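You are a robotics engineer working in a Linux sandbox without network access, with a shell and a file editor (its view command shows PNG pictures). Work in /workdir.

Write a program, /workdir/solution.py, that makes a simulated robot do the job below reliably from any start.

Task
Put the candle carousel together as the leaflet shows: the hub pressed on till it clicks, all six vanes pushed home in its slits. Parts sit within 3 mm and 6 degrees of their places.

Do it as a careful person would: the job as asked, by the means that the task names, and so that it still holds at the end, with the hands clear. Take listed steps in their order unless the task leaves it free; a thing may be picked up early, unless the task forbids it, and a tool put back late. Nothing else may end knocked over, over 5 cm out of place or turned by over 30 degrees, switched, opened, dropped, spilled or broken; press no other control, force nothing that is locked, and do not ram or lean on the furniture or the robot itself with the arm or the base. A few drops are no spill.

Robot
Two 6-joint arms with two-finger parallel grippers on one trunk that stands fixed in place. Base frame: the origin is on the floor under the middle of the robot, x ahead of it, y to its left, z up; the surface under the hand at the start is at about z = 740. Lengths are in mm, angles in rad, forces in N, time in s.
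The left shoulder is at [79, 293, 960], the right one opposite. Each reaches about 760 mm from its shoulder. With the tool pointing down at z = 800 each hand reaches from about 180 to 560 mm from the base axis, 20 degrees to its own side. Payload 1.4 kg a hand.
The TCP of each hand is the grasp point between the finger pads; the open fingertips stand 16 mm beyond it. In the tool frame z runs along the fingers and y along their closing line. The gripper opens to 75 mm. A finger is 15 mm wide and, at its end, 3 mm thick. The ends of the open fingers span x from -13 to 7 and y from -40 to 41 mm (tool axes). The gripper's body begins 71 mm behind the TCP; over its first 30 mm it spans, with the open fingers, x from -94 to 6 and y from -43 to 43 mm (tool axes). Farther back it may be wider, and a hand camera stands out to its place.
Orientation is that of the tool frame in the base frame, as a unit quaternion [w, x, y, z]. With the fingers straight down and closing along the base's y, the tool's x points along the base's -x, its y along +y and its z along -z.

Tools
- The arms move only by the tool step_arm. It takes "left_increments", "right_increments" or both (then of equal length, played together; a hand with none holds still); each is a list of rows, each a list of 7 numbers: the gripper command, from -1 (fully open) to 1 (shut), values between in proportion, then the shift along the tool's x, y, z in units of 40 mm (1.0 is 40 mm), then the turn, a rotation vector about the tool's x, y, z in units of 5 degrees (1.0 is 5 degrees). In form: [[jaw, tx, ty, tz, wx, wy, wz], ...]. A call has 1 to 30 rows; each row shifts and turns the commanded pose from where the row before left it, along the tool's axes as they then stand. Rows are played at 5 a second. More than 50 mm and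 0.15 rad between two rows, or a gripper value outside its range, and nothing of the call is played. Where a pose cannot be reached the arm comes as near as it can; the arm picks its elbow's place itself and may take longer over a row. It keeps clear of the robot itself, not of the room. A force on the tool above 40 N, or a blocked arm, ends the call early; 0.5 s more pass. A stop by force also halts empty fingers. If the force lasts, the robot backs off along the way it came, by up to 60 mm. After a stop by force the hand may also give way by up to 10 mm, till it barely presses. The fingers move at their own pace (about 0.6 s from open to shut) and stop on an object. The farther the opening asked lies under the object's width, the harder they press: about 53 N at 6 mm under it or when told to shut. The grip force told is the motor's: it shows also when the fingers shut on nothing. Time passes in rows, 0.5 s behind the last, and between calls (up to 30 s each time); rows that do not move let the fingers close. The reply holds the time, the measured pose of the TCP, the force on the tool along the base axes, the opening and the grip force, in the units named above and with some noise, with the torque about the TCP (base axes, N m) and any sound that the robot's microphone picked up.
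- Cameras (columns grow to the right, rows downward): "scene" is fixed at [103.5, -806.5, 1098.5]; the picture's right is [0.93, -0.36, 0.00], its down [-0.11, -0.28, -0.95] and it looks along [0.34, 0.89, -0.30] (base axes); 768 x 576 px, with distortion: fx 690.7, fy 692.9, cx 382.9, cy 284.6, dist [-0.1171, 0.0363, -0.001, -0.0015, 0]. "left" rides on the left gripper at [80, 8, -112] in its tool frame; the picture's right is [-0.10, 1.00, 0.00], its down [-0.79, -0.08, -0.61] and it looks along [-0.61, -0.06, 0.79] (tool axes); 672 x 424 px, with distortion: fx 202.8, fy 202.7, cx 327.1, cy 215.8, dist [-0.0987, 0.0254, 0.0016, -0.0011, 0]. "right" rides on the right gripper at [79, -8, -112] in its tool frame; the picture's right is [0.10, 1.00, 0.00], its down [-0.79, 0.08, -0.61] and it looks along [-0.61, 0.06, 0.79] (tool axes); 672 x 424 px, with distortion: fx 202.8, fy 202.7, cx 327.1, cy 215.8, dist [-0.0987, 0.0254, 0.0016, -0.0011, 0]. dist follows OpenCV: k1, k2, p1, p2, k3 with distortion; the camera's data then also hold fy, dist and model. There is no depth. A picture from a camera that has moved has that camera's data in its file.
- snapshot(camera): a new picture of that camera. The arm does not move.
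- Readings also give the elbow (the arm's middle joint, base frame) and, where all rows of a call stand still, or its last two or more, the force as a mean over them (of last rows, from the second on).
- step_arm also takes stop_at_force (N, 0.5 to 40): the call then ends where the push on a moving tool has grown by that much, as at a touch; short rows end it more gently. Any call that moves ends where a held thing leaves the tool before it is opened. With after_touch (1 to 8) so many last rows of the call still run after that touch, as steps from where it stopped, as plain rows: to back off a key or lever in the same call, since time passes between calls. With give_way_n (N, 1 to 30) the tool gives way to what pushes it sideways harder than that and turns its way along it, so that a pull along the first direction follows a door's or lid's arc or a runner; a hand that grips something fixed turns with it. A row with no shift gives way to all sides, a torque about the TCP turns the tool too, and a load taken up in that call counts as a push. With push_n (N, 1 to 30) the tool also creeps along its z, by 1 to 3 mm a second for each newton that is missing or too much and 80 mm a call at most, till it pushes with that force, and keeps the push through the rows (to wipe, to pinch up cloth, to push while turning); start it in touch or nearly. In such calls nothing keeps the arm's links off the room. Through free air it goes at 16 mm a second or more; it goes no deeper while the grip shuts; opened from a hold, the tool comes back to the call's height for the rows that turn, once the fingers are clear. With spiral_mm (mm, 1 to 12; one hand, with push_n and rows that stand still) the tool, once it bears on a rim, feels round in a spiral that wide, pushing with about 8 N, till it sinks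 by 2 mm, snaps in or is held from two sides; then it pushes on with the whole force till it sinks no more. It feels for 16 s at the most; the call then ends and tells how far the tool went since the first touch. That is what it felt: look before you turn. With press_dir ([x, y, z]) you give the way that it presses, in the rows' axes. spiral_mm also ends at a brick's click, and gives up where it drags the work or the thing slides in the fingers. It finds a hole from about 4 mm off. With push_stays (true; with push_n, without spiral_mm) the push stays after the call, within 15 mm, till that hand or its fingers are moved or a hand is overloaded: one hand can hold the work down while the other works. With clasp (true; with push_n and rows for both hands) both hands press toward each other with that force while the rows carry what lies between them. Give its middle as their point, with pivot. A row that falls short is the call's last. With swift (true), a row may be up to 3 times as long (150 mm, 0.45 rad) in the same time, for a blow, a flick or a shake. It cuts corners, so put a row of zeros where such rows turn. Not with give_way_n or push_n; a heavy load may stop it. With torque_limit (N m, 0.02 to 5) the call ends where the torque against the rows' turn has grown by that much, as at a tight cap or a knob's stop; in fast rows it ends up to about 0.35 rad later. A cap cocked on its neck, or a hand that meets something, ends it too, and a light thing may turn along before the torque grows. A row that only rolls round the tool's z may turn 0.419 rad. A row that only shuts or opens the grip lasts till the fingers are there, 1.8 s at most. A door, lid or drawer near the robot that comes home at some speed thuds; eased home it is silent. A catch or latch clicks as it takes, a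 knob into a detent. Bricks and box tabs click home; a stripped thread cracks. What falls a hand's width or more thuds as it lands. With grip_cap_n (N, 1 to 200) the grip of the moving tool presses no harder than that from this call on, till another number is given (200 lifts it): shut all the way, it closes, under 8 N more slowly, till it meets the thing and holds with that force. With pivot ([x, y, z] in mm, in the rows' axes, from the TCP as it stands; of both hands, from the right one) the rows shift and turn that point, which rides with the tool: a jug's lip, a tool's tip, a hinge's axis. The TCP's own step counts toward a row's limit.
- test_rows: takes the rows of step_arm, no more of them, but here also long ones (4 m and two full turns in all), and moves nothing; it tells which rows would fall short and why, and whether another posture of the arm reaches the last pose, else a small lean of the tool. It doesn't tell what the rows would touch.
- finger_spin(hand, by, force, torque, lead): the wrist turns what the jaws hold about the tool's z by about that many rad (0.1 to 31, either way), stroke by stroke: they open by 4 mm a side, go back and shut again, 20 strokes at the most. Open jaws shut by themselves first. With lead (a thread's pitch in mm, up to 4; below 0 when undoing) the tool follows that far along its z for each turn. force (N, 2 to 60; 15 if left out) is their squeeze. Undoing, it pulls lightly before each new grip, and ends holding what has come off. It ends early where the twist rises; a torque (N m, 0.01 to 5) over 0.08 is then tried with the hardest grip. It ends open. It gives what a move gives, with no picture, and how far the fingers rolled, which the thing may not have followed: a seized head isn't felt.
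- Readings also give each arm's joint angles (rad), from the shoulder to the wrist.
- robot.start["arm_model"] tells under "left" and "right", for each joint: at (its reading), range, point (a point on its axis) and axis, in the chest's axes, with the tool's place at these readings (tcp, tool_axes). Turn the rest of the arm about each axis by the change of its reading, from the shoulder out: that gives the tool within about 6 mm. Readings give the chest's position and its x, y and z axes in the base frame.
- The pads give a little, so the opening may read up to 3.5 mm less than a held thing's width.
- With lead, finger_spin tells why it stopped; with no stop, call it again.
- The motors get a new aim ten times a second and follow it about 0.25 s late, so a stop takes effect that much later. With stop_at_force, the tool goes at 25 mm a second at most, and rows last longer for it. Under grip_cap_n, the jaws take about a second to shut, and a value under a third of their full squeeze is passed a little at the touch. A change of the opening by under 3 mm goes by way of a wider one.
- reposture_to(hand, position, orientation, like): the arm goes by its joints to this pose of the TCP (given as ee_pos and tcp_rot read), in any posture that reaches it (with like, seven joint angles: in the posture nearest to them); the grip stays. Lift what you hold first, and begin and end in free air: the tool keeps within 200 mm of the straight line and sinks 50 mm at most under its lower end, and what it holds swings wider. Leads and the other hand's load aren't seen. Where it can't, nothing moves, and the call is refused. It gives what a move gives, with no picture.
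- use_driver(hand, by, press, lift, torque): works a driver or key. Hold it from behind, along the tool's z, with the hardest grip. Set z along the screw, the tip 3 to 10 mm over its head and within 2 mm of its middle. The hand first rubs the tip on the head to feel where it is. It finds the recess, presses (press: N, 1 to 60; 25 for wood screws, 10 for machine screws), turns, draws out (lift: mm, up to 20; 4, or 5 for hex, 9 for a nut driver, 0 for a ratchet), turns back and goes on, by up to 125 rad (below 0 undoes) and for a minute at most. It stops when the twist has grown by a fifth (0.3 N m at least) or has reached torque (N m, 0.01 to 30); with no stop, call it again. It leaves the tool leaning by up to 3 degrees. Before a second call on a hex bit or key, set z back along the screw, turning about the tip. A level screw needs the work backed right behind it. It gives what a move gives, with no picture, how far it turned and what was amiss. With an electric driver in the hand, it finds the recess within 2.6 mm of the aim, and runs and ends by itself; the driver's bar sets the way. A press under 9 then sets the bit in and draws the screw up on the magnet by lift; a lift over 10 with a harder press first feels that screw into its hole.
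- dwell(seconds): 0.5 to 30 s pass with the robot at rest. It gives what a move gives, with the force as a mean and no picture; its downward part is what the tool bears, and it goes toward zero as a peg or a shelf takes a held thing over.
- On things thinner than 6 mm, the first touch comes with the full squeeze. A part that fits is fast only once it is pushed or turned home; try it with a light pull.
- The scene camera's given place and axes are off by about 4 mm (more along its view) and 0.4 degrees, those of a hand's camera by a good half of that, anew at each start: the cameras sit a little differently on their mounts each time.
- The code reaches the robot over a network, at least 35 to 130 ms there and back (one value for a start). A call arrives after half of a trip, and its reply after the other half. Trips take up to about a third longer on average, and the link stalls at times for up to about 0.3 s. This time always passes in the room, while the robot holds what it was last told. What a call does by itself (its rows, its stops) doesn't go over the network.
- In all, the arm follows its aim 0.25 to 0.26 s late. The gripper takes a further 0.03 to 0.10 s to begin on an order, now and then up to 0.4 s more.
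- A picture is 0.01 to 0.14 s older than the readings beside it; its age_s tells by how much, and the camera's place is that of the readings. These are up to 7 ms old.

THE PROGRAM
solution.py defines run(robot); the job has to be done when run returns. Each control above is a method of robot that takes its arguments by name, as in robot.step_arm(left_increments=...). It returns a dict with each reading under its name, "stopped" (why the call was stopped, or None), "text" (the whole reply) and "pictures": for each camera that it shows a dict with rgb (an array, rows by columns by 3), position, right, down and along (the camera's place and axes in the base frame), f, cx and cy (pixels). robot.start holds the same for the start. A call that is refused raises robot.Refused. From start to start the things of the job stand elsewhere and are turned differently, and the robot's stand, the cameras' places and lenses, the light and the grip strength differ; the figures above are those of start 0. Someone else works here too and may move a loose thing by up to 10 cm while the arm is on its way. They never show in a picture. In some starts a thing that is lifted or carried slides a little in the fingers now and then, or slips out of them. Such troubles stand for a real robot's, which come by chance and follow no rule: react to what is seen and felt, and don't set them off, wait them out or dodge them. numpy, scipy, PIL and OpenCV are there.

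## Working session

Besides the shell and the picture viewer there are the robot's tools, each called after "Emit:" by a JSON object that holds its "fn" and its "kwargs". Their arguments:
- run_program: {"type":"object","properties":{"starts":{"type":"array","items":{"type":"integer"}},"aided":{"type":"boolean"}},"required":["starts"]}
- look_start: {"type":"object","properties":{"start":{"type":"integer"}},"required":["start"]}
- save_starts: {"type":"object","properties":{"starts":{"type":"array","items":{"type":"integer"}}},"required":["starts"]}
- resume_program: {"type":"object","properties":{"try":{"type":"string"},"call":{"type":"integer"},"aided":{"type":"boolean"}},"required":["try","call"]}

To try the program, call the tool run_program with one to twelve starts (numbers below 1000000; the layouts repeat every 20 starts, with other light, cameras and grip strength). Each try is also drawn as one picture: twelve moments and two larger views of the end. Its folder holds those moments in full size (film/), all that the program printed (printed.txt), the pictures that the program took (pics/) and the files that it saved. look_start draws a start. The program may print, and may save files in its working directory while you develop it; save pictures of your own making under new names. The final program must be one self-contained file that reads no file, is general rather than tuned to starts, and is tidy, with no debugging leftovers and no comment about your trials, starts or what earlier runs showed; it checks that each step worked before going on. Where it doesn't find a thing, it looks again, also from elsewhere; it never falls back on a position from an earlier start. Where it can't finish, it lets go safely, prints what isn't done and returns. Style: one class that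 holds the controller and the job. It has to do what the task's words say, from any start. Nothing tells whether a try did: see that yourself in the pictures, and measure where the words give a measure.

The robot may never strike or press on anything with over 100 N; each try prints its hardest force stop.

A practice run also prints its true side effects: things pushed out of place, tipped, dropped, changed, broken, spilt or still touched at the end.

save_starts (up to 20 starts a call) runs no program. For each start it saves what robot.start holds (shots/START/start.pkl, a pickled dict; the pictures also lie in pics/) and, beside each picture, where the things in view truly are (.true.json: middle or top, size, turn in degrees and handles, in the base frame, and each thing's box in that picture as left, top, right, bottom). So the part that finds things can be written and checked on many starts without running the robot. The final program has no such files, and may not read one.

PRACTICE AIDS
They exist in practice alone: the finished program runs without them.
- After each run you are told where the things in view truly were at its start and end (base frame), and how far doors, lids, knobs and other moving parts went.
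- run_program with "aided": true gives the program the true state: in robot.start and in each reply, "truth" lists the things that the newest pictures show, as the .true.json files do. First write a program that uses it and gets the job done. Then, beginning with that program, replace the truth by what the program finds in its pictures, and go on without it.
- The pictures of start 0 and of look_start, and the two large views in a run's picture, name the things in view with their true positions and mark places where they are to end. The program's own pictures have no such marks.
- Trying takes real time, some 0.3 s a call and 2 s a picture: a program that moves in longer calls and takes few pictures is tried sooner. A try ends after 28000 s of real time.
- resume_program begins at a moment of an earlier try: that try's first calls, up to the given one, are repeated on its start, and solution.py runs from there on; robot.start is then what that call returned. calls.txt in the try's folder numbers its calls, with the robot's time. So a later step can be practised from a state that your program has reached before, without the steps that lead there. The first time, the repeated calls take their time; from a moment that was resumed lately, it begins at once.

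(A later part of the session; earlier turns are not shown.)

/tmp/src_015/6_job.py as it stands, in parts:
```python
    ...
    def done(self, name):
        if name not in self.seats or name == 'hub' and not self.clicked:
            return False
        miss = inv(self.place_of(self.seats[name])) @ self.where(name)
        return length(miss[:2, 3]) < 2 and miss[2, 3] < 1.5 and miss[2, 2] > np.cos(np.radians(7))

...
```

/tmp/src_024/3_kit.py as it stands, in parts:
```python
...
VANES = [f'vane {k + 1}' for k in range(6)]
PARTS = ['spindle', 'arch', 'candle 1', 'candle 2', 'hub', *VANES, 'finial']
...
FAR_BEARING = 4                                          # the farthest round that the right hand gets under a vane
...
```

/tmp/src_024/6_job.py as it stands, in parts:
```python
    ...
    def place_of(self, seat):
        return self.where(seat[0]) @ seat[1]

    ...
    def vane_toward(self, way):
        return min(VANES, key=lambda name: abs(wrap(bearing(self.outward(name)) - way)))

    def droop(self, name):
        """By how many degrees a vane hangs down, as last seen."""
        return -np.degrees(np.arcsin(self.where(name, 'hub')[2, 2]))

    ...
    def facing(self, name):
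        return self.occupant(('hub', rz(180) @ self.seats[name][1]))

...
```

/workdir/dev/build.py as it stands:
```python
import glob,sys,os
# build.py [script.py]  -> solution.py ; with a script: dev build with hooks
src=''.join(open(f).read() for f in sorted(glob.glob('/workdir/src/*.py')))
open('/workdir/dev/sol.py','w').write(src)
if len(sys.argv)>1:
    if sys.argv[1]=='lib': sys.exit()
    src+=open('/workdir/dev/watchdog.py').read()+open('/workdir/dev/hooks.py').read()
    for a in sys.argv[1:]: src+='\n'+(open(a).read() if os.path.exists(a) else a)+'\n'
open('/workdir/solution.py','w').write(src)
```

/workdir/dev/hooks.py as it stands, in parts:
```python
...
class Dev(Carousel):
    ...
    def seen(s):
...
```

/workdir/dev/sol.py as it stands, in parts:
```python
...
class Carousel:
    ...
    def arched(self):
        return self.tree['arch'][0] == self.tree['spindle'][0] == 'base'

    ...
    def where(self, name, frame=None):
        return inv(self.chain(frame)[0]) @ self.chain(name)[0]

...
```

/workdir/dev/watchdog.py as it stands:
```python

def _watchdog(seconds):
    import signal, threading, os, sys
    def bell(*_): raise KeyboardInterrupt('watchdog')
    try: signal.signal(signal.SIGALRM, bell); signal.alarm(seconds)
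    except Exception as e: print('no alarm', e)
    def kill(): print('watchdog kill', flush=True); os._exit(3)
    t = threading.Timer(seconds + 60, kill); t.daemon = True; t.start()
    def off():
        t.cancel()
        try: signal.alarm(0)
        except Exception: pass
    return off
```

```bash
cd /workdir; cat src/6_job.py
```

```text
    # Choosing

    def best_pose(self, side, options, opening, obstacles):
        """Of (cost, tool poses, result), the merit and result of that which leaves most room at its poses."""
        rated = []
        for cost, poses, result in options:
            postures = [self.posture(side, poses[0])]
            if self.leeway(side, postures[0]) > .04:
                postures += [self.posture(side, T, postures[0]) for T in poses[1:]]
                leeway = min(self.leeway(side, q) for q in postures)
                if leeway > .04:
                    rated.append((min(leeway, .25) / .25 - cost - .08 * length(postures[0][4:] - [np.pi / 2, 0]),
                                  postures, result))
        best = -np.inf, None
        for merit, postures, result in sorted(rated, key=lambda r: -r[0]):
            if merit > best[0]:
                room = min(self.clearance(side, q, opening, obstacles, limit=16) for q in postures)
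                if room > 0 and merit + (room - 16) / 8 > best[0]:
                    best = merit + (room - 16) / 8, result
        return best

    def place_of(self, seat):
        return self.where(seat[0]) @ seat[1]

    def occupant(self, seat):
        return next((name for name, (parent, local) in self.seats.items()
                     if parent == seat[0] and apart(local, seat[1])[0] < 1), None)

    def still_to_swing(self, home):
        """By how much the rotor must turn to bring a slit to the end of the stretch where the right hand can serve it."""
        return wrap(bearing(self.where('base')[:3, 3] - self.arms['right'].links.points[0]) - 90 - bearing(home[:3, 2]))

    def served_slit(self):
        return min(KINDS['vane'].seats, key=lambda seat: abs(self.still_to_swing(self.place_of(seat)) - 42))

    def spun(self, T, angle):
        """A pose turned about the carousel's axis."""
        axis = pose(self.where('base')[:3, 3])
        return axis @ rz(angle) @ inv(axis) @ T

    def swung(self, home, share=1):
        """Where a vane's place is after a share of its swing."""
        return self.spun(home, share * self.still_to_swing(home))

    def choose_seat(self, name, hold, opening):
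        """The merit of the best seat for a part on which the tool has a given hold, and that seat."""
        kind, options, other = kind_of(name), [], OPPOSITE[kind_of(name).side]
        for (parent, local), spin in product(kind.seats, kind.turns):
            if not self.occupant((parent, local)):
                home = self.where(parent) @ local @ spin
                poses = [home @ hold, home @ at(0, 0, kind.entry + 22) @ hold, home @ hold @ at(0, 0, -40)]
                if name in VANES:
                    poses.append(self.swung(home) @ hold)
                options.append((0, poses, (parent, local @ spin)))
        obstacles = self.obstacles(kind.side, other, other + ' arm', *(VANES if name in VANES else [name]))
        return self.best_pose(kind.side, options, opening, obstacles)

    def fallen(self, name):
        return self.tree[name][0] is None

    def finger_room(self, name):
        return 8 if self.fallen(name) else 20

    def choose_grasp(self, name):
        """The tool's pose on a part that suits both its picking and its placing, and the part's width there."""
        kind, part, best, other = kind_of(name), self.where(name), (-np.inf, None), OPPOSITE[kind_of(name).side]
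        obstacles = self.obstacles(kind.side, name, other, other + ' arm')
        for hold, width, cost in kind.holds:
            if 2 - cost > best[0]:
                options = [(cost, [part @ G, part @ G @ at(0, 0, -50), at(0, 0, 30) @ part @ G], G)
                           for G in (spin @ hold for spin in kind.turns)]
                merit, grasp = self.best_pose(kind.side, options, width + self.finger_room(name), obstacles)
                if merit + 1 > best[0]:
                    merit += 1 if name in self.seats else self.choose_seat(name, hold, width + 12)[0]
                    best = max(best, (merit, (grasp, width)), key=lambda b: b[0])
        if best[1] is None:
            raise Trouble(f'there is no way to take the {name} to its place')
        return best[1]

    def outward(self, name):
        return unit(self.place_of(self.seats[name])[:3, 2] * [1, 1, 0])

    def vane_toward(self, way):
        return min(VANES, key=lambda name: abs(wrap(bearing(self.outward(name)) - way)))

    def droop(self, name):
        """By how many degrees a vane hangs down, as last seen."""
        return -np.degrees(np.arcsin(self.where(name, 'hub')[2, 2]))

    def at_tip(self, name, stance, out):
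        """The tool's pose when the side of its shut fingers is so far off a vane's tip."""
        way, (sign, slant, lean) = self.outward(name), stance
        T = aim(apply(self.where(name), VANE_TIP) + out * way, bearing(way) + 90 * sign + slant, lean)
        return T @ rx(-10 * sign) @ at(4, -4.7 * sign, -6)

    def at_edge(self, name, stance, out):
        """The tool's pose when the pad of one open finger is so far under a vane's lower edge, or farther back."""
        (sign, tilt, slant, lean), rim = stance, apply(self.where(name), self.forms['vane'].skin)
        R = rz(bearing(self.outward(name)) + slant) @ rx(tilt) @ ry(180 + lean)
        T = at(*rim[np.argmin(rim @ R[:3, 1])]) @ R @ rz(90 - 90 * sign)
        return T @ at(3, (37.5 - min(out, 6)) * sign, -6 - 2.5 * max(out - 6, 0))

    def choose_stances(self, pair, touch, stances, opening, angle):
        """For two opposite vanes, the hand for each and how it stands to touch it and to go round with it by an angle."""
        best = -np.inf, None
        for sides in (SIDES, SIDES[::-1]):
            limbs, total, plan = [], 0, []
            for side, name in sorted(zip(sides, pair), key=lambda task: -self.outward(task[1])[0]):
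                options = [(cost, [touch(name, stance, out) for out in (18, 6, -6)], stance) for cost, stance in stances
                           if self.leeway(side, self.posture(side, self.spun(touch(name, stance, 12), angle))) > .06]
                obstacles = self.obstacles(side, OPPOSITE[side], OPPOSITE[side] + ' arm', name) + limbs
                merit, stance = self.best_pose(side, options, opening, obstacles)
                total, plan = total + merit, plan + [(side, name, stance)]
                limbs = self.limbs(side, self.posture(side, touch(name, stance, 18)), opening) if stance else []
            best = max(best, (total, plan), key=lambda b: b[0])
        if best[1] is None:
            raise Trouble('the vanes cannot be reached')
        return best[1]

    def post_watcher(self, side, point, camera, worker_poses=()):
        """Sets a free hand where it sees a point from another side than a camera does, clear of the working hand."""
        worker = OPPOSITE[side]
        limbs = [limb for T in worker_poses for limb in self.limbs(worker, self.posture(worker, T, self.arms[worker].q), 60)]
        obstacles, mount = self.obstacles(side) + limbs, self.tree[side + ' camera'][1][:3, 3]
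        screens = limbs[:3] + [body for body in obstacles if body.frame in self.seats]
        if 'hub' in self.seats:
            obstacles.append(self.body('sweep', self.where('hub')))
        taken, options, probes = unit(point - self.where(camera)[:3, 3]), [], point + box(-5, 5, -5, 5, -5, 5)
        for heading, lean in product(range(-120, 121, 15), (20, 35, 50, 65)):
            for aside, ahead in [(0, 85), (0, 120), (0, 160), (0, 200), *product((-125, 125), (30, 80, 140))]:
                T = aim(point, heading, lean) @ at(-45, aside, -ahead)
                eye = apply(T, mount)
                way, hidden = unit(point - eye), cast(screens, eye, unit(probes - eye)).depth < length(probes - eye)
                options.append((length(point - eye) / 100 + 2 * abs(way @ taken) + 2 * hidden.mean() - way[2]
                                + min(apart(T, self.where(side))[0] / 100, .3), T))
        for _, T in sorted(options, key=lambda option: option[0]):
            q = self.posture(side, T)
            if self.leeway(side, q) > .08 and self.clearance(side, q, 75, obstacles, limit=24) > 23:
                return self.travel(side, T, 75)
        self.park(side)

    # The steps of the job

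    def survey(self):
        """Looks over the table from above for the base, the holders still in use and the parts that were missed."""
        wanted = {'base'} | {self.tree[name][0] for name in PARTS} | self.missed - {self.held(side) for side in SIDES}
        views = {side: [name for name in ('base', holder, *PARTS) if name in wanted]
                 for side, holder in zip(SIDES, HOLDERS[1:]) if not self.held(side)}
        missing, self.missed = set().union(*views.values()), {name for name in PARTS if self.tree[name][0] == 'astray'}
        for (x, y, heading), side in product(((350, 210, -15), (380, 130, -25), (380, 300, 5), (300, 250, 20)), views):
            sign = 1 if side == 'left' else -1
            if missing.intersection(views[side]):
                self.travel(side, aim((x, sign * y, 1020), sign * heading, 18), 75)
                pic = self.snap(side)
                scores = self.study(pic)
                for name in (name for name in views[side] if name in missing):
                    if scores.get(name, 0) > .65 or name in HOLDERS and self.find(pic, name):
                        missing.remove(name)
                    elif name in PARTS and self.find_part(pic, name):
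                        missing.remove(name)
                        self.seats.pop(name, None)
                if 'hub' in self.seats and min(scores.get(name, 1) for name in self.riders('spindle')) < MATCH + .1:
                    self.find_heading(pic)
        missing -= set(PARTS) & set(self.known())
        if missing:
            raise Trouble(f'the {" and the ".join(sorted(missing))} cannot be found')

    def grip(self, name):
        """Shuts a hand on a part. One that has fallen is first seen from more sides, and the fingertips go down to rest."""
        side = kind_of(name).side
        for _ in range(2 * self.fallen(name)):
            self.post_watcher(side, self.body(name, self.where(name)).box[0], side + ' camera')
            self.look(side, name)
        grasp, width = self.choose_grasp(name)
        self.make_room(side, [self.where(name) @ grasp @ at(0, 0, back) for back in (0, -50)])
        self.travel(side, self.where(name) @ grasp @ at(0, 0, -50), width + self.finger_room(name))
        for back, within in ((22, 2), (0, .7)):
            self.look(side, self.tree[name][0], name)
            self.steer(side, self.where(name) @ grasp @ at(0, 0, -back), within)
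        if self.fallen(name):
            self.glide(side, at(0, 0, -2.5) @ self.where(side), load=0)
        self.set_opening(side, width + 4, 1)
        self.set_opening(side, 0)
        if not width - 4.5 < self.now[side + '_opening'] < width + 2:
            raise Trouble(f'the fingers have not closed on the {name}')
        self.origins[name], local = (self.tree[name][0], self.tree[name][1] @ self.error(name)), self.where(name, side)
        local = at(0, -apply(local, grasp[:3, 3])[1], 0) @ local
        self.hang(name, side, local, (.7, .5, .7, 1.5, 1.5, 1.5), inv(local))

    def lift(self, name):
        side = kind_of(name).side
        self.glide(side, at(0, 0, 18) @ self.where(side), 3, load=0)
        self.glide(side, at(0, 0, 14) @ self.where(side))
        self.look(side, name)

    def track(self, name, home, out):
        """The tool's pose when the part that it holds is so far out of its place; the arch first meets the spindle's top."""
        if name == 'arch':
            lean = apply(self.where('spindle'), [0, 0, 176]) - home[:3, 3]
            home = at(*lean[:2] * np.clip((out - 20) / 20, 0, 1), 0) @ home
        return home @ at(0, 0, out) @ self.where(kind_of(name).side, name)

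    def standing_out(self, name, home):
        return (inv(home) @ self.where(name))[2, 3]

    def press(self, name, home, out, force):
        side = kind_of(name).side
        self.glide(side, self.track(name, home, out), 3, self.bend(side, -force * home[:3, 2], self.where(name)[:3, 3]))

    def push(self, name, home, goal):
        """Feeds the held part in till it is so far out, or clicks. It presses harder while it stalls, but lightly on the rim."""
        kind, force, out = kind_of(name), 0, self.standing_out(name, home)
        for _ in range(45):
            if out < goal or name == 'hub' and self.clicked:
                break
            self.press(name, home, max(out - 2.5, goal - 1.5), force)
            before, out = out, self.standing_out(name, home)
            if before - out > 3:
                force = max(force - 2, 0)
            elif before - out < .6:
                if force >= (kind.force if out < kind.depth - 3 else 4):
                    break
                force += 2
        if force:
            self.press(name, home, out, 0)

    def watch(self, name, seat):
        """Looks with both hands how far the held part stands out of a seat, after a push that may have moved either."""
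        side = kind_of(name).side
        if self.arched() and seat[0] != 'base':
            self.rock(1.5 if name in VANES else .5)
        self.loosen('base', .1)
        self.loosen(name, .5)
        self.look(side, 'base', name)
        self.look(OPPOSITE[side], seat[0], name)
        return self.standing_out(name, self.place_of(seat))

    def approach(self, name):
        """Brings the held part before the best seat, and the other hand to where it can watch. Gives the seat."""
        kind, side = kind_of(name), kind_of(name).side
        seat = self.choose_seat(name, self.where(side, name), self.now[side + '_opening'] + 12)[1]
        if seat is None:
            self.put_back(name)
            raise Trouble(f'the {name} cannot be brought to its place')
        home = self.place_of(seat)
        poses = [self.track(name, home, out) for out in (kind.entry + 22, 0)]
        if name in VANES:
            poses += [self.track(name, self.swung(home, share), 0) for share in (.5, 1)]
        self.make_room(side, poses)
        self.travel(side, poses[0])
        self.loosen(name)
        self.look(side, seat[0], name)
        self.post_watcher(OPPOSITE[side], apply(self.place_of(seat), [0, 0, sum(kind.gates[0]) + 3]), side + ' camera', poses)
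        self.look(OPPOSITE[side], seat[0], name)
        return seat

    def enter(self, name, seat, gate, shift):
        """Feeds the held part through a gate under the eyes of both hands, or draws it back. Tells whether it went in."""
        side, (out, height) = kind_of(name).side, gate
        self.steer(side, self.track(name, self.place_of(seat), out + 6), 1.5)
        self.look(side, seat[0], name)
        self.look(OPPOSITE[side], seat[0], name)
        home, entered = self.place_of(seat) @ at(*shift, 0), False
        self.steer(side, self.track(name, home, out + 2), .5, apply(self.where(name, side), [0, 0, height]), home[:3, 2])
        try:
            self.push(name, home, max(out - 8, 2))
            entered = self.watch(name, seat) < out - (2.8 if name in VANES else 4.5)
        finally:
            entered |= name == 'hub' and self.clicked
            if not entered:
                self.press(name, home, out + 8, 0)
                self.settle()
                self.loosen(name)
        return entered

    def insert(self, name):
        """Sets the held part into a seat, trying afresh and a little aside if it catches on a rim. Gives the seat."""
        kind = kind_of(name)
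        for shifts in (((0, 0), (0, 0)), ((0, 0), (0, 1.2), (0, -1.2)), ((1.2, 0), (-1.2, 0))):
            seat, entered = self.approach(name), False
            try:
                entered = all(any(self.enter(name, seat, gate, shift) for shift in shifts) for gate in kind.gates)
            finally:
                if not entered and self.standing_out(name, self.place_of(seat)) < kind.entry:
                    self.press(name, self.place_of(seat), kind.entry + 8, 0)
            if entered:
                return seat
        raise Trouble(f'the {name} does not go in')

    def swing(self, name, home):
        """Turns the rotor by the vane in the hand, so that the next slit comes round or, at last, all vanes are in reach."""
        whole, last = self.still_to_swing(home), not set(VANES) - {name, *self.seats}
        angle = np.clip(wrap(LAST_BEARING - bearing(home[:3, 2])), 0, max(whole, 0)) if last else whole
        spins = np.linspace(0, angle, 2 + int(abs(angle) / 3))[1:]
        self.follow('right', [self.spun(at(0, 0, .5) @ self.track(name, home, -2.5), spin) for spin in spins], 0)

    def release(self, side):
        self.set_opening(side, self.now[side + '_opening'] + 14)
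        self.glide(side, self.where(side) @ at(0, 0, -40), 6)

    def finish(self, name, seat):
        """Pushes a part that is in its seat home, and lets go of it.

        The rotor gives way before a vane and is followed. The finial is left to sink by itself, which spares the vanes.
        """
        kind, side = kind_of(name), kind_of(name).side
        try:
            for _ in range(4 if name in VANES and name not in self.seats else 0):
                self.push(name, self.place_of(seat), max(self.standing_out(name, self.place_of(seat)) - 9, -3))
                if self.watch(name, seat) < 2.5:
                    break
            self.settle()
            if name in VANES:
                self.swing(name, self.place_of(seat))
            elif name != 'finial' or name in self.seats:
                self.push(name, self.place_of(seat), -3.5 if name == 'hub' else -.5)
        finally:
            part, home = self.where(name), self.place_of(seat)
            if name != 'arch' and name not in VANES:
                seat = seat[0], seat[1] @ rz(bearing((inv(home) @ part)[:3, 0]))
            self.seats[name] = seat
            self.hang(name, seat[0], seat[1] @ kind.droop, (.3, .3, 1.5, 1.5, 1.5, 2))
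            self.settle(bearing(part[:3, 2]) - bearing(home[:3, 2]) if name in VANES else 0)
            self.release(side)
        self.look(side, seat[0], name)
        self.look(OPPOSITE[side], name)
        if name not in VANES:
            self.check(name)

    def facing(self, name):
        return self.occupant(('hub', rz(180) @ self.seats[name][1]))

    def flank(self, name, touch, stances, opening, angle=0):
        """Brings the hands close to a vane and to the opposite one. Gives (hand, vane, stance) for both."""
        plan = self.choose_stances((name, self.facing(name)), touch, stances, opening, angle)
        for side, vane, stance in plan:
            self.travel(side, touch(vane, stance, 18), opening)
            self.look(side, 'hub', vane)
        for side, vane, stance in plan:
            self.steer(side, touch(vane, stance, 5), 1.5)
            self.look(side, 'hub', vane)
        return plan

    def squeeze(self, name, angle=0):
        """Pushes a vane and the opposite one home between the fingertips of both hands, rights the rotor and turns it."""
        plan, self.done['levelling'] = self.flank(name, self.at_tip, TIP_STANCES, 0, angle), False
        lean = (self.where('hub') - self.where('base'))[:3, 3] @ self.outward(name) * self.outward(name)
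        turning = [(-1.5, 0, 1, spin) for spin in np.linspace(0, angle, 1 + int(np.ceil(abs(angle) / 10)))[1:]]
        for out, force, share, spin in ((-2, 0, .5, 0), (-2, 2, 1, 0), *turning, (0, 0, 1, angle), (5, 0, 1, angle)):
            goals = {}
            for side, vane, stance in plan:
                T = self.at_tip(vane, stance, out - self.standing_out(vane, self.place_of(self.seats[vane])))
                goals[side] = self.spun(at(*-share * lean) @ T, spin), -force * self.outward(vane)
            self.ease(goals, 8)
        self.settle(angle)
        for side, vane, stance in plan:
            self.glide(side, at(*13 * self.outward(vane)) @ self.where(side))
        self.review(plan, KINDS['vane'].droop)

    def flick(self, name, height):
        """Raises a vane and the opposite one, with a stroke to some height over their level.

        A finger under each blade carries it up along the slant of its slit, where friction then holds it. The touch is
        brief, since the other vanes sink as long as it lasts.
        """
        plan, commands = self.flank(name, self.at_edge, EDGE_STANCES, 75), {}
        for side, vane, stance in plan:
            arm, T, rise = self.arms[side], self.at_edge(vane, stance, 0), height + 66 * np.radians(self.droop(vane))
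            up, aside = np.array([0, 0, rise]), .8 * rise * cross(np.array([0, 0, 1]), self.outward(vane))
            shifts = [share * (up + aside) for share in (.2, .6, 1)] + [.6 * aside - [0, 0, 8]]
            path = [self.posture(side, at(*shift) @ T, arm.q) for shift in shifts]
            if min(self.leeway(side, q) for q in path) < -.1:
                raise Trouble(f'the {side} hand cannot reach that far')
            commands[side] = path + arm.sag
        self.send(commands, 0)
        for side, vane, stance in plan:
            self.glide(side, self.where(side) @ at(0, 0, -30))
        self.review(plan, ry(3.2), 3)

    def level(self):
        """Raises the vanes, which sink in the play of their slits, as long as they are home and the rotor is upright.

        The right hand begins as far round as it can; each stroke turns the rotor on, into the left hand's reach.
        """
        vane = self.vane_toward(FAR_BEARING - 72)
        angle = FAR_BEARING - 60 - bearing(self.outward(vane))
        if abs(angle) > 3:
            self.squeeze(vane, angle)
        for way, height, most in ((0, 4.5, 3.3), (-60, 3.6, 4), (60, 2.8, 4.5)):
            vane = self.vane_toward(FAR_BEARING + way)
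            for extra in (0, .7):
                if not all(self.done[name] for name in ('spindle', *VANES)):
                    return
                self.flick(vane, height + extra)
                if max(self.droop(vane), self.droop(self.facing(vane))) < most:
                    break
        self.done['levelling'] = True

    def review(self, plan, droop, spin=0):
        """Looks how two vanes that the hands have just left sit in their slits, and how the rotor stands."""
        self.settle(spin)
        for _, vane, _ in plan:
            self.hang(vane, 'hub', self.seats[vane][1] @ droop, (.3, .3, 2, 3, 1, 1.5), at(0, 0, 6))
        for side, vane, _ in plan:
            self.look(side, 'hub', vane)
        for name in ('spindle', *(vane for _, vane, _ in plan)):
            self.check(name)

    def check(self, name):
        """Notes whether a part, as last seen, sits in its place. Opposite vanes are measured together, from tip to tip."""
        miss = inv(self.place_of(self.seats[name])) @ self.where(name)
        if name in VANES and self.facing(name):
            miss[2, 3] = (miss[2, 3] + self.standing_out(self.facing(name), self.place_of(self.seats[self.facing(name)]))) / 2
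        self.done[name] = (length(miss[:2, 3]) < 2 and miss[2, 3] < 1.6 and (name != 'hub' or self.clicked)
                           and miss[2, 2] > np.cos(np.radians(1.6 if name == 'spindle' and self.arched() else 8)))

    def assemble(self, name):
        """Puts a part in its place; one that already stands in its seat is pushed home, or set upright."""
        if name == 'levelling':
            return self.level()
        if set(VANES) <= set(self.seats) and name in ('spindle', 'arch', *VANES):
            return self.squeeze(name if name in VANES else max(VANES, key=lambda vane: self.where(vane, 'base')[1, 2]))
        if not self.held(kind_of(name).side):
            self.grip(name)
            if name not in self.seats:
                self.lift(name)
        self.finish(name, self.seats.get(name) or self.insert(name))

    def unplaced(self, name):
        return name in PARTS and name not in self.seats

    def next_step(self, tries):
        """The first step in the leaflet's order that needs work, or the vane by which the rotor is turned on for it."""
        wanted = (name for name in STEPS if self.unplaced(name) or not self.done[name] and tries[name, False] < 4)
        held, name = self.held('left') or self.held('right'), next(wanted, None)
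        loose = [vane for vane in VANES if self.unplaced(vane)]
        if loose and name in VANES and not held:
            return self.occupant(self.served_slit()) or loose[0]
        return held or name

    def inspect(self):
        """Looks at the finished carousel from above with each hand, taking no part's place for granted."""
        self.settle()
        for name in PARTS[2:]:
            self.doubt(name, (.2, .2, 0, 0, 0, 0) if name == 'hub' else (.3, .3, 1, 1, 1, 1))
        for side, sign in zip(SIDES, (1, -1)):
            self.park(OPPOSITE[side])
            views = [aim(self.where('base')[:3, 3] + [-30, sign * 40, 275], -sign * 35, lean) for lean in (25, 35, 45)]
            self.travel(side, max(views, key=lambda T: min(self.leeway(side, self.posture(side, T)), .15)), 75)
            self.look(side, 'base', 'hub', *VANES, 'finial')
        for name in PARTS:
            self.check(name)
        self.done['levelling'] = max(map(self.droop, VANES)) < 5.2

    def recover(self):
        """Draws the hands back after a step has gone wrong, and looks again where things are."""
        for side in SIDES:
            name, arm = self.held(side), self.arms[side]
            if name and self.now[side + '_opening'] < 2:
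                self.hang(name, 'astray', np.eye(4), np.zeros(6))
                self.missed.add(name)
            elif not name and arm.jaw > -1 and self.now[side + '_opening'] > 2:
                self.set_opening(side, max(self.now[side + '_opening'], 37.5 * (1 - arm.jaw)) + 12)
        self.settle()
        jammed = any(arm.stopped_at for arm in self.arms.values())
        for side in sorted(SIDES, key=lambda side: self.arms[side].stopped_at):
            if jammed or self.held(side):
                self.park(side)
        self.survey()

    def put_back(self, name):
        """Sets a held part down where it was taken from."""
        side = kind_of(name).side
        T = self.place_of(self.origins[name]) @ self.where(side, name)
        self.travel(side, at(0, 0, 30) @ T)
        self.look(side)
        self.steer(side, at(0, 0, 18) @ self.place_of(self.origins[name]) @ self.where(side, name), .7)
        self.glide(side, self.place_of(self.origins[name]) @ self.where(side, name), 3, load=0)
        self.hang(name, *self.origins[name], (1, 1, 1, 2, 2, 2))
        self.release(side)

    def leave(self):
        """Lets go of what is still held, takes the hands away and tells what is not done."""
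        for side in SIDES:
            try:
                if self.held(side):
                    self.put_back(self.held(side))
                self.park(side)
            except (Trouble, self.robot.Refused) as trouble:
                print(f'Leaving: {trouble}.')
        left = [name for name in STEPS if not self.done[name]]
        print(f'Not done: {", ".join(left)}.' if left else 'The carousel is together.')

    def work(self):
        """Takes the steps one by one; after one that fails it looks round and goes on from what it sees."""
        for side in SIDES:
            self.fit(self.prepare(self.now['pictures'][side], side), [side])
        tries, troubles, shaken, inspected = Counter(), 0, True, False
        for _ in range(45):
            try:
                if shaken:
                    self.recover()
                name, shaken = self.next_step(tries), False
                tries[name, self.unplaced(name)] += 1
                if tries[name, True] > 6 or inspected and not name:
                    break
                inspected = not name
                self.assemble(name) if name else self.inspect()
            except (Trouble, self.robot.Refused) as trouble:
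                print(f'Looking again: {trouble}.')
                troubles, shaken, inspected = troubles + 1, True, False
                if troubles > 12:
                    break
        self.leave()


def run(robot):
    Carousel(robot).work()
```

```bash
cd /workdir; cat src/3_kit.py src/5_move.py
```

```text
# The kit

SIDES = ('left', 'right')
OPPOSITE = dict(left='right', right='left')
HOLDERS = ('base', 'block', 'rest')
VANES = [f'vane {k + 1}' for k in range(6)]
PARTS = ['spindle', 'arch', 'candle 1', 'candle 2', 'hub', *VANES, 'finial']
STEPS = [*PARTS[:-1], 'levelling', 'finial']
FRAMES = [*HOLDERS, *PARTS] + [side + piece for side in SIDES for piece in (' shift', ' joints', '', ' camera')]
SPAN = {name: slice(6 * i, 6 * i + 6) for i, name in enumerate(FRAMES)}
UNITS = np.repeat([1, np.pi / 180], 3)

WANDER = np.array([1.5, 1.5, 1.5, .3, .3, .3])           # the tool's error that joint offsets don't explain
SLIDING = np.array([2, .3, 2, .5, 2, .5])                # how a part may shift in the fingers, in the tool's axes
STIFFNESS = np.array([300, 400, 300, 15, 17, 10]) * 1e3  # of the joints, N mm per rad
MATCH = .46                                              # the share of its edges that shows a thing to be there
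LAST_BEARING = -90                                       # where the last vane is left pointing
FAR_BEARING = 4                                          # the farthest round that the right hand gets under a vane
PARKING = dict(left=aim((270, 340, 1030), 0, 15), right=aim((270, -340, 1030), 0, 15))

# (cost, stance) of a hand beside a vane's tip and under its lower edge.
TIP_STANCES = [(abs(stance[1]) / 40, stance) for stance in product((-1, 1), (-20, 0, 20), (10, 25, 40, 55))]
EDGE_STANCES = [(cost + abs(lean - 20) / 300, (sign, tilt, slant, lean)) for sign in (-1, 1) for lean in range(-60, 77, 8)
                for cost, tilt, slant in ((0, 45, 15), (.1, 45, 28), (.2, 50, 40), (1, 50, 55))]

# Where each part lies in its holder.
HOMES = {'spindle': ('block', -40, 15, 6), 'arch': ('block', 0, 95, 10), 'candle 1': ('block', -60, -85, 8),
         'candle 2': ('block', -3, -85, 8), 'hub': ('block', 50, 0, 22), 'finial': ('block', 55, -85, 14),
         **{name: ('rest', (-56.4, 51.6)[k // 3], 63.5 * (k % 3 - 1), 22) for k, name in enumerate(VANES)}}


def part_kind(colour, lying, holds, seats, depth, side='left', stored=np.eye(4), play=(.7, .7, .2, 2, 2, 0), turns=24,
              gates=(), force=6, droop=np.eye(4), deep=16):
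    """How a kind of part is handled.

    lying: its poses on a flat surface; holds: (tool pose on it, width, cost); seats: (frame, its pose there);
    depth: how far its foot goes into the seat; side: the hand for it; stored, play: how, and how loosely, it lies in
    its holder; turns: in how many turns about its z it is the same; gates: where it is threaded before its foot goes
    in (how far out it is then, and at what height on it); force: the hardest push it may need; droop: how it sinks
    in its seat; deep: how far the fingertips reach past a hold where there is room.
    """
    holds = [(T @ at(0, 0, reach - 16), width, cost + (deep - reach) / 3)
             for T, width, cost in holds for reach in {deep, 6, 3, 1}]
    gates = [*gates, (depth, 0)]
    return SimpleNamespace(colour=colour, lying=lying, holds=sorted(holds, key=lambda hold: hold[2]), seats=seats,
                           depth=depth, side=side, stored=stored, play=play, gates=gates, entry=gates[0][0],
                           turns=[rz(360 * k / turns) for k in range(turns)], force=force, droop=droop)


KINDS = dict(
    spindle=part_kind(
        WHITE, [at(0, 0, 33.5) @ ry(101.5) @ at(0, 0, -22) @ rz(spin) for spin in (0, 60)],
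        [(aim((0, 0, z), 0, lean), 5, (z + lean - 150) / 200)
         for z, lean in ((130, 20), (130, 30), (130, 40), (150, 20), (150, 30), (150, 45), (130, 60))],
        [('base', at(0, 0, 7))], depth=14, play=(.5, .5, .2, 1.2, 1.2, 3)),
    arch=part_kind(
        WOOD, [at(0, 0, 7.5) @ rx(88.5) @ at(0, 0, -85)],
        [(aim((x, 0, z), 90, lean), 16, .4) for x in (-50, 50) for z, lean in ((58, 62), (63, 65), (68, 68))]
        + [(aim((0, 0, 138), 0, lean) @ at(0, 0, 4), 18, 0) for lean in (-20, 0, 20, 40)]
        + [(aim((-x, 0, z), 0, lean) @ at(0, 0, 5), 11.6, .2) for x, z, lean in ((40, 117, 35), (50, 80, 30))],
        [('base', at(0, 0, 10))], depth=11, play=(.7, .7, .2, 1.5, .5, .7), turns=2, gates=[(46, 127)], force=10, deep=7),
    candle=part_kind(
        WHITE, [at(0, 0, 7) @ ry(90) @ at(0, 0, -31)],
        [(aim((0, 0, 46), 0, lean), 14, abs(lean - 40) / 100) for lean in (25, 35, 45, 55)] + [(aim((0, 0, 46), 0, 65), 14, 1)],
        [('base', at(0, y, 22)) for y in (-64.5, 64.5)], depth=13, turns=72),
    hub=part_kind(
        RED, [np.eye(4), at(0, 0, 24) @ ry(90) @ at(0, 0, -12)],
        [(aim((0, 0, 16), 30, lean), 48, lean / 40) for lean in (10, 15, 20, 25, 30, 40)],
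        [('spindle', at(0, 0, 164))], depth=12, play=(2, 2, .2, .2, .2, 3), turns=6, force=14, deep=11),
    vane=part_kind(
        WOOD, [at(0, 0, 2) @ FLAT],
        [(inv(FLAT) @ rx(roll) @ aim((x, 0, 0), 180, lean), width, abs(lean - 15) / 40 + abs(roll) / 15 + (16 - x) / 10)
         for x, width in ((16, 31), (2, 24.5)) for lean in (-10, 0, 8, 15, 22) for roll in (0, 6, 12)],
        [('hub', slit(k) @ at(-12.5, 0, 0) @ ry(90)) for k in range(6)], depth=12.5, side='right', stored=FLAT,
        play=(1.5, 2, .1, .2, .2, 2.5), turns=1, force=4, droop=rx(3.5) @ ry(3.2), deep=11),
    finial=part_kind(
        GREEN, [at(0, 0, 8.2) @ ry(90) @ at(0, 0, -21)],
        [(aim((0, 0, 19.5), 0, lean), 16.5, lean / 100) for lean in (15, 25, 35)]
        + [(aim((0, 0, 19.5), 0, lean), 16.5, 1) for lean in (50, 65)],
        [('hub', at(0, 0, 16))], depth=8, force=4, deep=6))


def kind_of(name):
    return KINDS[name.split()[0]]


class Trouble(Exception):
    """A step has not worked."""


    # Moving

    def rows(self, side, commands):
        """The rows that take an arm's command through joint postures."""
        arm, rows = self.arms[side], []
        T = forward(arm.links, arm.command)[0]
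        for q in commands:
            distance, angle = apart(T, forward(arm.links, q)[0])
            for posture in np.linspace(arm.command, q, 2 + int(max(distance / 40, angle / 7)))[1:]:
                U = forward(arm.links, posture)[0]
                step, T = inv(T) @ U, U
                rows.append(np.r_[arm.jaw, step[:3, 3] / 40, np.degrees(rotvec(step[:3, :3])) / 5].tolist())
            arm.command = q
        return rows

    def send(self, commands, rest):
        """Commands one arm or both through their joint postures, then lets them stand for some rows."""
        rows = {side: self.rows(side, path) for side, path in commands.items()}
        count = max(map(len, rows.values())) + rest
        for side in rows:
            rows[side] += [[self.arms[side].jaw, 0, 0, 0, 0, 0, 0]] * (count - len(rows[side]))
        for i in range(0, count, 30):
            reply = self.robot.step_arm(**{side + '_increments': rows[side][i:i + 30] for side in rows})
            self.now.update(reply)
            self.clicked |= self.arched() and any(word in str(reply.get('heard')) for word in ('snap', 'click'))
            for side in rows:
                q = np.array(reply[side + '_joint angles'])[JOINTS]
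                tool, points, axes = forward(self.arms[side].links, q)
                q += np.linalg.pinv(cross(axes, tool[:3, 3] - points).T) @ (reply[side + '_ee_pos'] - tool[:3, 3])
                self.read_joints(side, q)
            if reply['stopped'] or 'out of reach' in reply['text']:
                for arm in map(self.arms.get, rows):
                    arm.command, arm.stopped_at = arm.q, reply['time_s']
                raise Trouble(f'a move was stopped: {reply["stopped"] or "out of reach"}')

    def drive(self, side, path, load=None):
        """Leads an arm along postures, aiming past each by what weight and friction keep it short.

        A move through free air (no load) teaches that amount. A load is a further bend of the joints.
        """
        arm = self.arms[side]
        self.send({side: [q + arm.sag + (0 if load is None else load) for q in path]}, 1)
        if load is None:
            for _ in range(3):
                if np.abs(path[-1] - arm.q).max() > .015:
                    self.send({side: []}, 3)
            arm.sag = arm.sag + .6 * np.clip(path[-1] - arm.q, -.012, .012)

    def posture(self, side, T, seed=None):
        """The readings at which the tool truly stands at a pose, or None."""
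        links, offsets = self.arms[side].links, self.mean[SPAN[side + ' joints']]
        flange = inv(self.error(side + ' shift')) @ T @ inv(self.error(side))
        q = inverse(links, flange, links.rest if seed is None else seed + offsets)
        return None if q is None else q - offsets

    def leeway(self, side, q):
        """How far an arm is from its limits, as read and in truth; a large error also shortens its reach."""
        links, shift = self.arms[side].links, length(self.mean[SPAN[side + ' shift']][:3])
        return -1 if q is None else min(slack(links, q), slack(links, q + self.mean[SPAN[side + ' joints']]),
                                        q[2] - .45 - shift / 110)

    def follow(self, side, poses, load=None):
        """Moves the tool through poses, one in each row."""
        path = [self.arms[side].q]
        for T in poses:
            path.append(self.posture(side, T, path[-1]))
            if self.leeway(side, path[-1]) < min(0, self.leeway(side, path[0]) - .03):
                raise Trouble(f'the {side} hand cannot reach that far')
        self.drive(side, path[1:], load)

    def glide(self, side, T, pace=8, load=None):
        """Moves the tool along a straight line, by the pace in each row."""
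        start = self.where(side)
        distance, angle = apart(start, T)
        shares = np.linspace(0, 1, 2 + int(max(distance / pace, angle / 3)))[1:]
        self.follow(side, [between(start, T, share) for share in shares], load)

    def steer(self, side, T, within, point=(0, 0, 0), way=None):
        """Brings the tool to a pose, till a point in its frame is close to where it should be, chiefly across a way."""
        way, start, sag = T[:3, 2] if way is None else way, self.where(side), self.arms[side].sag
        for attempt in range(6):
            self.glide(side, T, 6)
            miss = apply(self.where(side), point) - apply(T, point)
            if length(miss - .6 * (miss @ way) * way) < within:
                return
            if attempt and length(miss) > 6:
                self.arms[side].sag = sag
                self.glide(side, start, 6)
                raise Trouble(f'something is in the way of the {side} hand')

    def ease(self, goals, rows):
        """Moves both tools together by a short way, each to a pose at which it pushes with a force."""
        commands = {}
        for side, (T, force) in goals.items():
            arm, q = self.arms[side], self.posture(side, T, self.arms[side].q)
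            if q is None:
                raise Trouble(f'the {side} hand cannot reach that far')
            commands[side] = np.linspace(arm.command, q + arm.sag + self.bend(side, force, T[:3, 3]), rows + 1)[1:]
        self.send(commands, 0)

    def bend(self, side, force, point):
        """How far the joints yield when the arm pushes with a force at a point."""
        _, points, axes = forward(self.arms[side].links, self.arms[side].q + self.mean[SPAN[side + ' joints']])
        return cross(axes, point - apply(self.error(side + ' shift'), points)) @ force / STIFFNESS

    def set_opening(self, side, opening, rows=3):
        jaw = float(np.clip(1 - opening / 37.5, -1, 1))
        if abs(jaw - self.arms[side].jaw) > .01:
            self.arms[side].jaw = jaw
            self.send({side: []}, rows)

    def held(self, side):
        return next((name for name in PARTS if self.tree[name][0] == side), None)

    def obstacles(self, side, *but):
        return [body for body in self.bodies() if body.frame not in (side, side + ' arm', self.held(side), *but)]

    def clearance(self, side, q, opening, obstacles, load=None, limit=25):
        """How near an arm, and a part that it carries, comes to the obstacles at a posture."""
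        own = self.limbs(side, q, opening)[:-1]
        if load:
            own.append(self.body(load, own[2].T @ self.tree[load][1] @ self.error(load)))
        return gap(own, obstacles, limit)

    def route(self, side, goal):
        """The postures by which an arm gets to a goal and keeps clear, drawn back and raised at either end if need be."""
        arm, obstacles, load = self.arms[side], self.obstacles(side), self.held(side)
        opening = self.now[side + '_opening']
        ends = [(forward(arm.links, q)[0], self.clearance(side, q, opening, obstacles, load)) for q in (arm.q, goal)]
        if ends[1][1] < 0:
            return None

        def steps(a, b):
            distance, angle = apart(forward(arm.links, a)[0], forward(arm.links, b)[0])
            rows = int(np.ceil(max(distance / 22, angle / 4.5, np.abs(b - a).max() / .08) - 1e-6))
            shares = np.linspace(0, 1, rows + 2 if rows else 1)[1:, None]
            return list(a + (b - a) * shares ** 2 * (3 - 2 * shares))

        @cache
        def margin(a, b):
            least = 0
            for q in steps(np.array(a), np.array(b)):
                T = forward(arm.links, q)[0]
                wanted = min(22, *(room - 2 + .15 * apart(T, end)[0] for end, room in ends))
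                least = min(least, self.clearance(side, q, opening, obstacles, load, wanted) - wanted)
                if least < -max(1, .6 * wanted):
                    return -np.inf
            return least

        def ways_out(q):
            backs = [inverse(arm.links, forward(arm.links, q)[0] @ at(0, 0, -back), q) for back in (0, 25, 60)]
            return [(up + .1 * i, [back, back - up * np.eye(6)[1]]) for i, back in enumerate(backs)
                    for up in (0, .12, .25, .45) if i == 0 or self.leeway(side, back) > 0]

        options = [(a + b + len(middle) / 2, [arm.q, *first, *middle, *last[::-1], goal]) for (a, first), (b, last), middle
                   in product(ways_out(arm.q), ways_out(goal), ([], [self.posture(side, PARKING[side])]))]
        best = np.inf, None
        for cost, vias in sorted(options, key=lambda option: option[0]):
            legs = [(tuple(a), tuple(b)) for a, b in zip(vias, vias[1:])]
            for leg in legs[:2] + legs[-2:] + legs[2:-2]:
                cost -= margin(*leg) / 8 if cost < best[0] else 0
            best = min(best, (cost, vias), key=lambda b: b[0])
        return best[1] and [q for a, b in zip(best[1], best[1][1:]) for q in steps(a, b)]

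    def travel(self, side, T, opening=None):
        """Takes a hand to a pose by a free way; an empty hand that bars all ways is parked first.

        The fingers take a new opening before they set out, or on arrival where that leaves more room.
        """
        arm, goal, other = self.arms[side], self.posture(side, T), OPPOSITE[side]
        if self.leeway(side, goal) < 0:
            raise Trouble(f'the {side} hand cannot reach its place')
        if opening is not None:
            things = self.obstacles(side, other, other + ' arm')
            self.set_opening(side, max((opening, 37.5 * (1 - arm.jaw)), key=lambda width: min(
                self.clearance(side, q, width, things, limit=15) for q in (arm.q, goal))))
        path = self.route(side, goal)
        if path is None and T is not PARKING[side] and not self.held(other):
            self.park(other)
            path = self.route(side, goal)
        if path is None:
            raise Trouble(f'the {side} hand has no free way')
        if arm.stopped_at:
            arm.command, arm.sag, arm.stopped_at = arm.q, np.zeros(6), 0
        if path:
            self.drive(side, path)
        if opening is not None:
            self.set_opening(side, opening)

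    def park(self, side):
        if apart(self.where(side), PARKING[side])[0] > 30:
            self.travel(side, PARKING[side])

    def make_room(self, side, poses):
        """Parks the other hand if it stands near any of the poses that a hand is to take."""
        other = OPPOSITE[side]
        limbs = self.limbs(other, self.arms[other].q, 75)
        for T in poses:
            q = self.posture(side, T)
            if q is not None and self.clearance(side, q, 60, limbs, self.held(side), 20) < 20:
                return self.park(other)
```

```bash
cd /workdir; python3 - <<'EOF'
import re
def sub(path, old, new):
    s = open(path).read()
    assert s.count(old) == 1, (path, old, s.count(old))
    open(path, 'w').write(s.replace(old, new))
J, K = 'src/6_job.py', 'src/3_kit.py'
sub(K, """STEPS = [*PARTS[:-1], 'levelling', 'finial']
""", """STEPS = [*PARTS[:-1], 'levelling', 'finial']
PATIENCE = {**dict.fromkeys(PARTS, 4), **dict.fromkeys(VANES, 2), 'levelling': 6}  # how often a step is done over
""")
sub(J, """    def at_tip(self, name, stance, out):""", """    def tilt(self, name):
        \"\"\"By how many degrees a part points off the line of its seat, as last seen.\"\"\"
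        return np.degrees(np.arccos(min(self.place_of(self.seats[name])[:3, 2] @ self.where(name)[:3, 2], 1)))

    def at_tip(self, name, stance, out):""")
sub(J, """        \"\"\"Raises the vanes, which sink in the play of their slits, as long as they are home and the rotor is upright.

        The right hand begins as far round as it can; each stroke turns the rotor on, into the left hand's reach.
        \"\"\"
        vane = self.vane_toward(FAR_BEARING - 72)
""", """        \"\"\"Raises the vanes, which sink in the play of their slits, as long as they stay home and the rotor is upright.

        The right hand begins as far round as it can; each stroke turns the rotor on, into the left hand's reach.
        \"\"\"
        vane, home = self.vane_toward(FAR_BEARING - 72), [name for name in VANES if self.done[name]]
""")
sub(J, "(-60, 3.6, 4)", "(-60, 4, 4)")
sub(J, "for name in ('spindle', *VANES)):\n                    return", "for name in ('spindle', *home)):\n                    return")
sub(J, "self.droop(self.facing(vane))) < most:", "self.droop(self.facing(vane))) < most + .8 * ('finial' in self.seats):")
sub(J, """                           and miss[2, 2] > np.cos(np.radians(1.6 if name == 'spindle' and self.arched() else 8)))""",
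       """                           and self.tilt(name) < (1.6 if name == 'spindle' and self.arched() else 8))""")
sub(J, "max(map(self.droop, VANES)) < 5.2", "max(map(self.tilt, VANES)) < 5.6")
sub(J, "tries[name, False] < 4)", "tries[name, False] < PATIENCE[name])")
EOF
diff -r /tmp/src_024 src; awk 'length>125{print FILENAME": "FNR": "length}' src/*.py; python3 dev/build.py lib; sed -n 1,200p dev/mock.py | head -80
```

```text
diff -r /tmp/src_024/3_kit.py src/3_kit.py
8a9
> PATIENCE = {**dict.fromkeys(PARTS, 4), **dict.fromkeys(VANES, 2), 'levelling': 6}  # how often a step is done over
diff -r /tmp/src_024/6_job.py src/6_job.py
89a90,93
>     def tilt(self, name):
>         """By how many degrees a part points off the line of its seat, as last seen."""
>         return np.degrees(np.arccos(min(self.place_of(self.seats[name])[:3, 2] @ self.where(name)[:3, 2], 1)))
> 
381c385
<         """Raises the vanes, which sink in the play of their slits, as long as they are home and the rotor is upright.
---
>         """Raises the vanes, which sink in the play of their slits, as long as they stay home and the rotor is upright.
385c389
<         vane = self.vane_toward(FAR_BEARING - 72)
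---
>         vane, home = self.vane_toward(FAR_BEARING - 72), [name for name in VANES if self.done[name]]
389c393
<         for way, height, most in ((0, 4.5, 3.3), (-60, 3.6, 4), (60, 2.8, 4.5)):
---
>         for way, height, most in ((0, 4.5, 3.3), (-60, 4, 4), (60, 2.8, 4.5)):
392c396
<                 if not all(self.done[name] for name in ('spindle', *VANES)):
---
>                 if not all(self.done[name] for name in ('spindle', *home)):
395c399
<                 if max(self.droop(vane), self.droop(self.facing(vane))) < most:
---
>                 if max(self.droop(vane), self.droop(self.facing(vane))) < most + .8 * ('finial' in self.seats):
415c419
<                            and miss[2, 2] > np.cos(np.radians(1.6 if name == 'spindle' and self.arched() else 8)))
---
>                            and self.tilt(name) < (1.6 if name == 'spindle' and self.arched() else 8))
434c438
<         wanted = (name for name in STEPS if self.unplaced(name) or not self.done[name] and tries[name, False] < 4)
---
>         wanted = (name for name in STEPS if self.unplaced(name) or not self.done[name] and tries[name, False] < PATIENCE[name])
453c457
<         self.done['levelling'] = max(map(self.droop, VANES)) < 5.2
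---
>         self.done['levelling'] = max(map(self.tilt, VANES)) < 5.6
src/1_geometry.py: 213: 136
src/3_kit.py: 65: 128
src/6_job.py: 215: 129
src/6_job.py: 257: 126
src/6_job.py: 417: 126
src/6_job.py: 438: 127
# kinematic mock: plans and motions only
import sys,pickle,time,traceback; sys.path.insert(0,'/workdir/dev')
from sol import *; from truthlib import truth,start
np.set_printoptions(precision=0,suppress=True,linewidth=190)
HALF=dict(base=18,block=11,rest=10)
class M(Carousel):
    def __init__(s,i):
        class R: Refused=KeyError
        R.start=start(i); super().__init__(R); s.D=truth(i); s.t=0; s.out=[]; s.low=99; s.parks=0
    def send(s,cmds,rest):
      for side,commands in cmds.items():
        a=s.arms[side]; s.t+=.2*(len(commands)+rest)+.6
        if len(commands): a.command=commands[-1]; s.read_joints(side,a.command)
        h=s.held(side); w=getattr(s,'w',0)
        s.now[side+'_opening']=max(37.5*(1-a.jaw),w-1 if a.jaw==1 else 0)
        if h=='hub' and s.where('hub')[2,3]<911.5 and s.where('hub')[2,3]>900 and length(s.where('hub','base')[:2,3])<2: s.clicked=True
    def bend(s,*a): return 0
    def choose_grasp(s,name):
        r=super().choose_grasp(name); s.w=r[1]; s.out.append(str(r[0][:3,3].round()).replace(' ',',').replace(',,',',').replace('.','') if name in VANES else ''); return r
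    def best_pose(s,*a,**k):
        r=super().best_pose(*a,**k); s.merit=r[0]; return r
    def snap(s,side): return None
    def study(s,pic): return {n:1 for n in s.known()}
    def fit(s,*a): return {}
    def prepare(s,*a): return None
    def find(s,pic,n,*a):
        t=s.D[n][0]; s.hang(n,None,at(*t['centre'])@rz(t['yaw'])@at(0,0,-HALF[n]),np.zeros(6)); return True
    def finish(s,name,*a): s.note(kind_of(name).side,f'm{s.merit:.1f}'); return super().finish(name,*a)
    def note(s,side,x=''):
        z=s.where(side)[:3,2]; s.out.append(f'{side[0]}{bearing(z):.0f}/{np.degrees(np.arccos(-z[2])):.0f}{x}')
    def grip(s,n,*a): s.out.append('|'+n[:2]); super().grip(n,*a)
    def choose_stances(s,pair,*k):
        t=time.time(); r=super().choose_stances(pair,*k); s.out.append('|'+str([(a[0],round(bearing(s.outward(b))),c,round(s.leeway(a,s.posture(a,k[0](b,c,0))),2).item()) for a,b,c in r]).replace(' ','').replace("'",'')+f'{time.time()-t:.0f}s'); return r
    def travel(s,side,T,*a):
        if T is PARKING[side]: s.out.append('P')
        return super().travel(side,T,*a)
    def post_watcher(s,side,point,*a):
        super().post_watcher(side,point,*a); e=s.where(side+" camera")[:3,3]-point; s.out.append(f'w{length(e):.0f}@{bearing(e):.0f}^{np.degrees(np.arcsin(e[2]/length(e))):.0f}')
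if __name__=='__main__':
  for i in eval(sys.argv[1]):
    t=time.time(); m=M(i)
    try:
        m.work()
        for s in SIDES: m.park(s)
    except Trouble as e: m.out.append('TROUBLE '+str(e))
    print(i,f'{time.time()-t:.0f}s sim{m.t:.0f}',' '.join(m.out),flush=True)
```

```bash
cd /workdir; time timeout 300 python3 dev/mock.py '[4]' 2>&1 | tail -15
```

```text
The carousel is together.
4 30s sim750 |sp  w227@-92^13 l-30/20m1.0 |ar  w198@-167^8 l-90/30m0.6 |ca  P w236@-115^12 l-35/45m1.0 |ca  w198@-121^38 l-105/55m0.8 |hu  P w227@-122^13 l-45/15m1.0 |va [-5,-0,57] P w236@160^12 r40/38m0.9 |va [-5,-0,57] P w236@126^45 r10/38m0.9 |va [-5,-0,57] w236@126^45 r10/38m0.9 |va [-5,-0,57] w236@126^45 r10/38m0.9 |va [-5,-0,57] w236@126^45 r10/38m0.9 |va [-5,-0,57] w236@126^45 r10/38m0.9 |[(l,30,(-1,0,40),0.66),(r,-150,(-1,0,10),0.54)]0s |[(r,-30,(1,0,40),0.42),(l,150,(-1,0,10),0.56)]0s |[(r,-90,(1,0,10),0.43),(l,90,(-1,0,55),0.64)]0s |[(r,-90,(1,0,25),0.82),(l,90,(-1,0,55),0.64)]0s |[(r,4,(1,50,40,-44),0.65),(l,-176,(-1,45,15,28),0.61)]2s |[(r,-53,(1,45,15,20),0.8),(l,127,(-1,45,15,28),0.64)]1s |[(l,70,(-1,50,40,68),0.21),(r,-110,(-1,45,15,28),1.0)]1s |fi  P w227@-107^13 l-32/15m-0.5 P P P
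real	0m30.319s
user	0m30.230s
sys	0m0.109s
```

```bash
cd /workdir; python3 dev/build.py; cp solution.py /tmp/solution_026.py; cp -r src /tmp/src_026; python3 -c "import ast;ast.parse(open('solution.py').read())"; grep -c truth solution.py
```

```text
1
```

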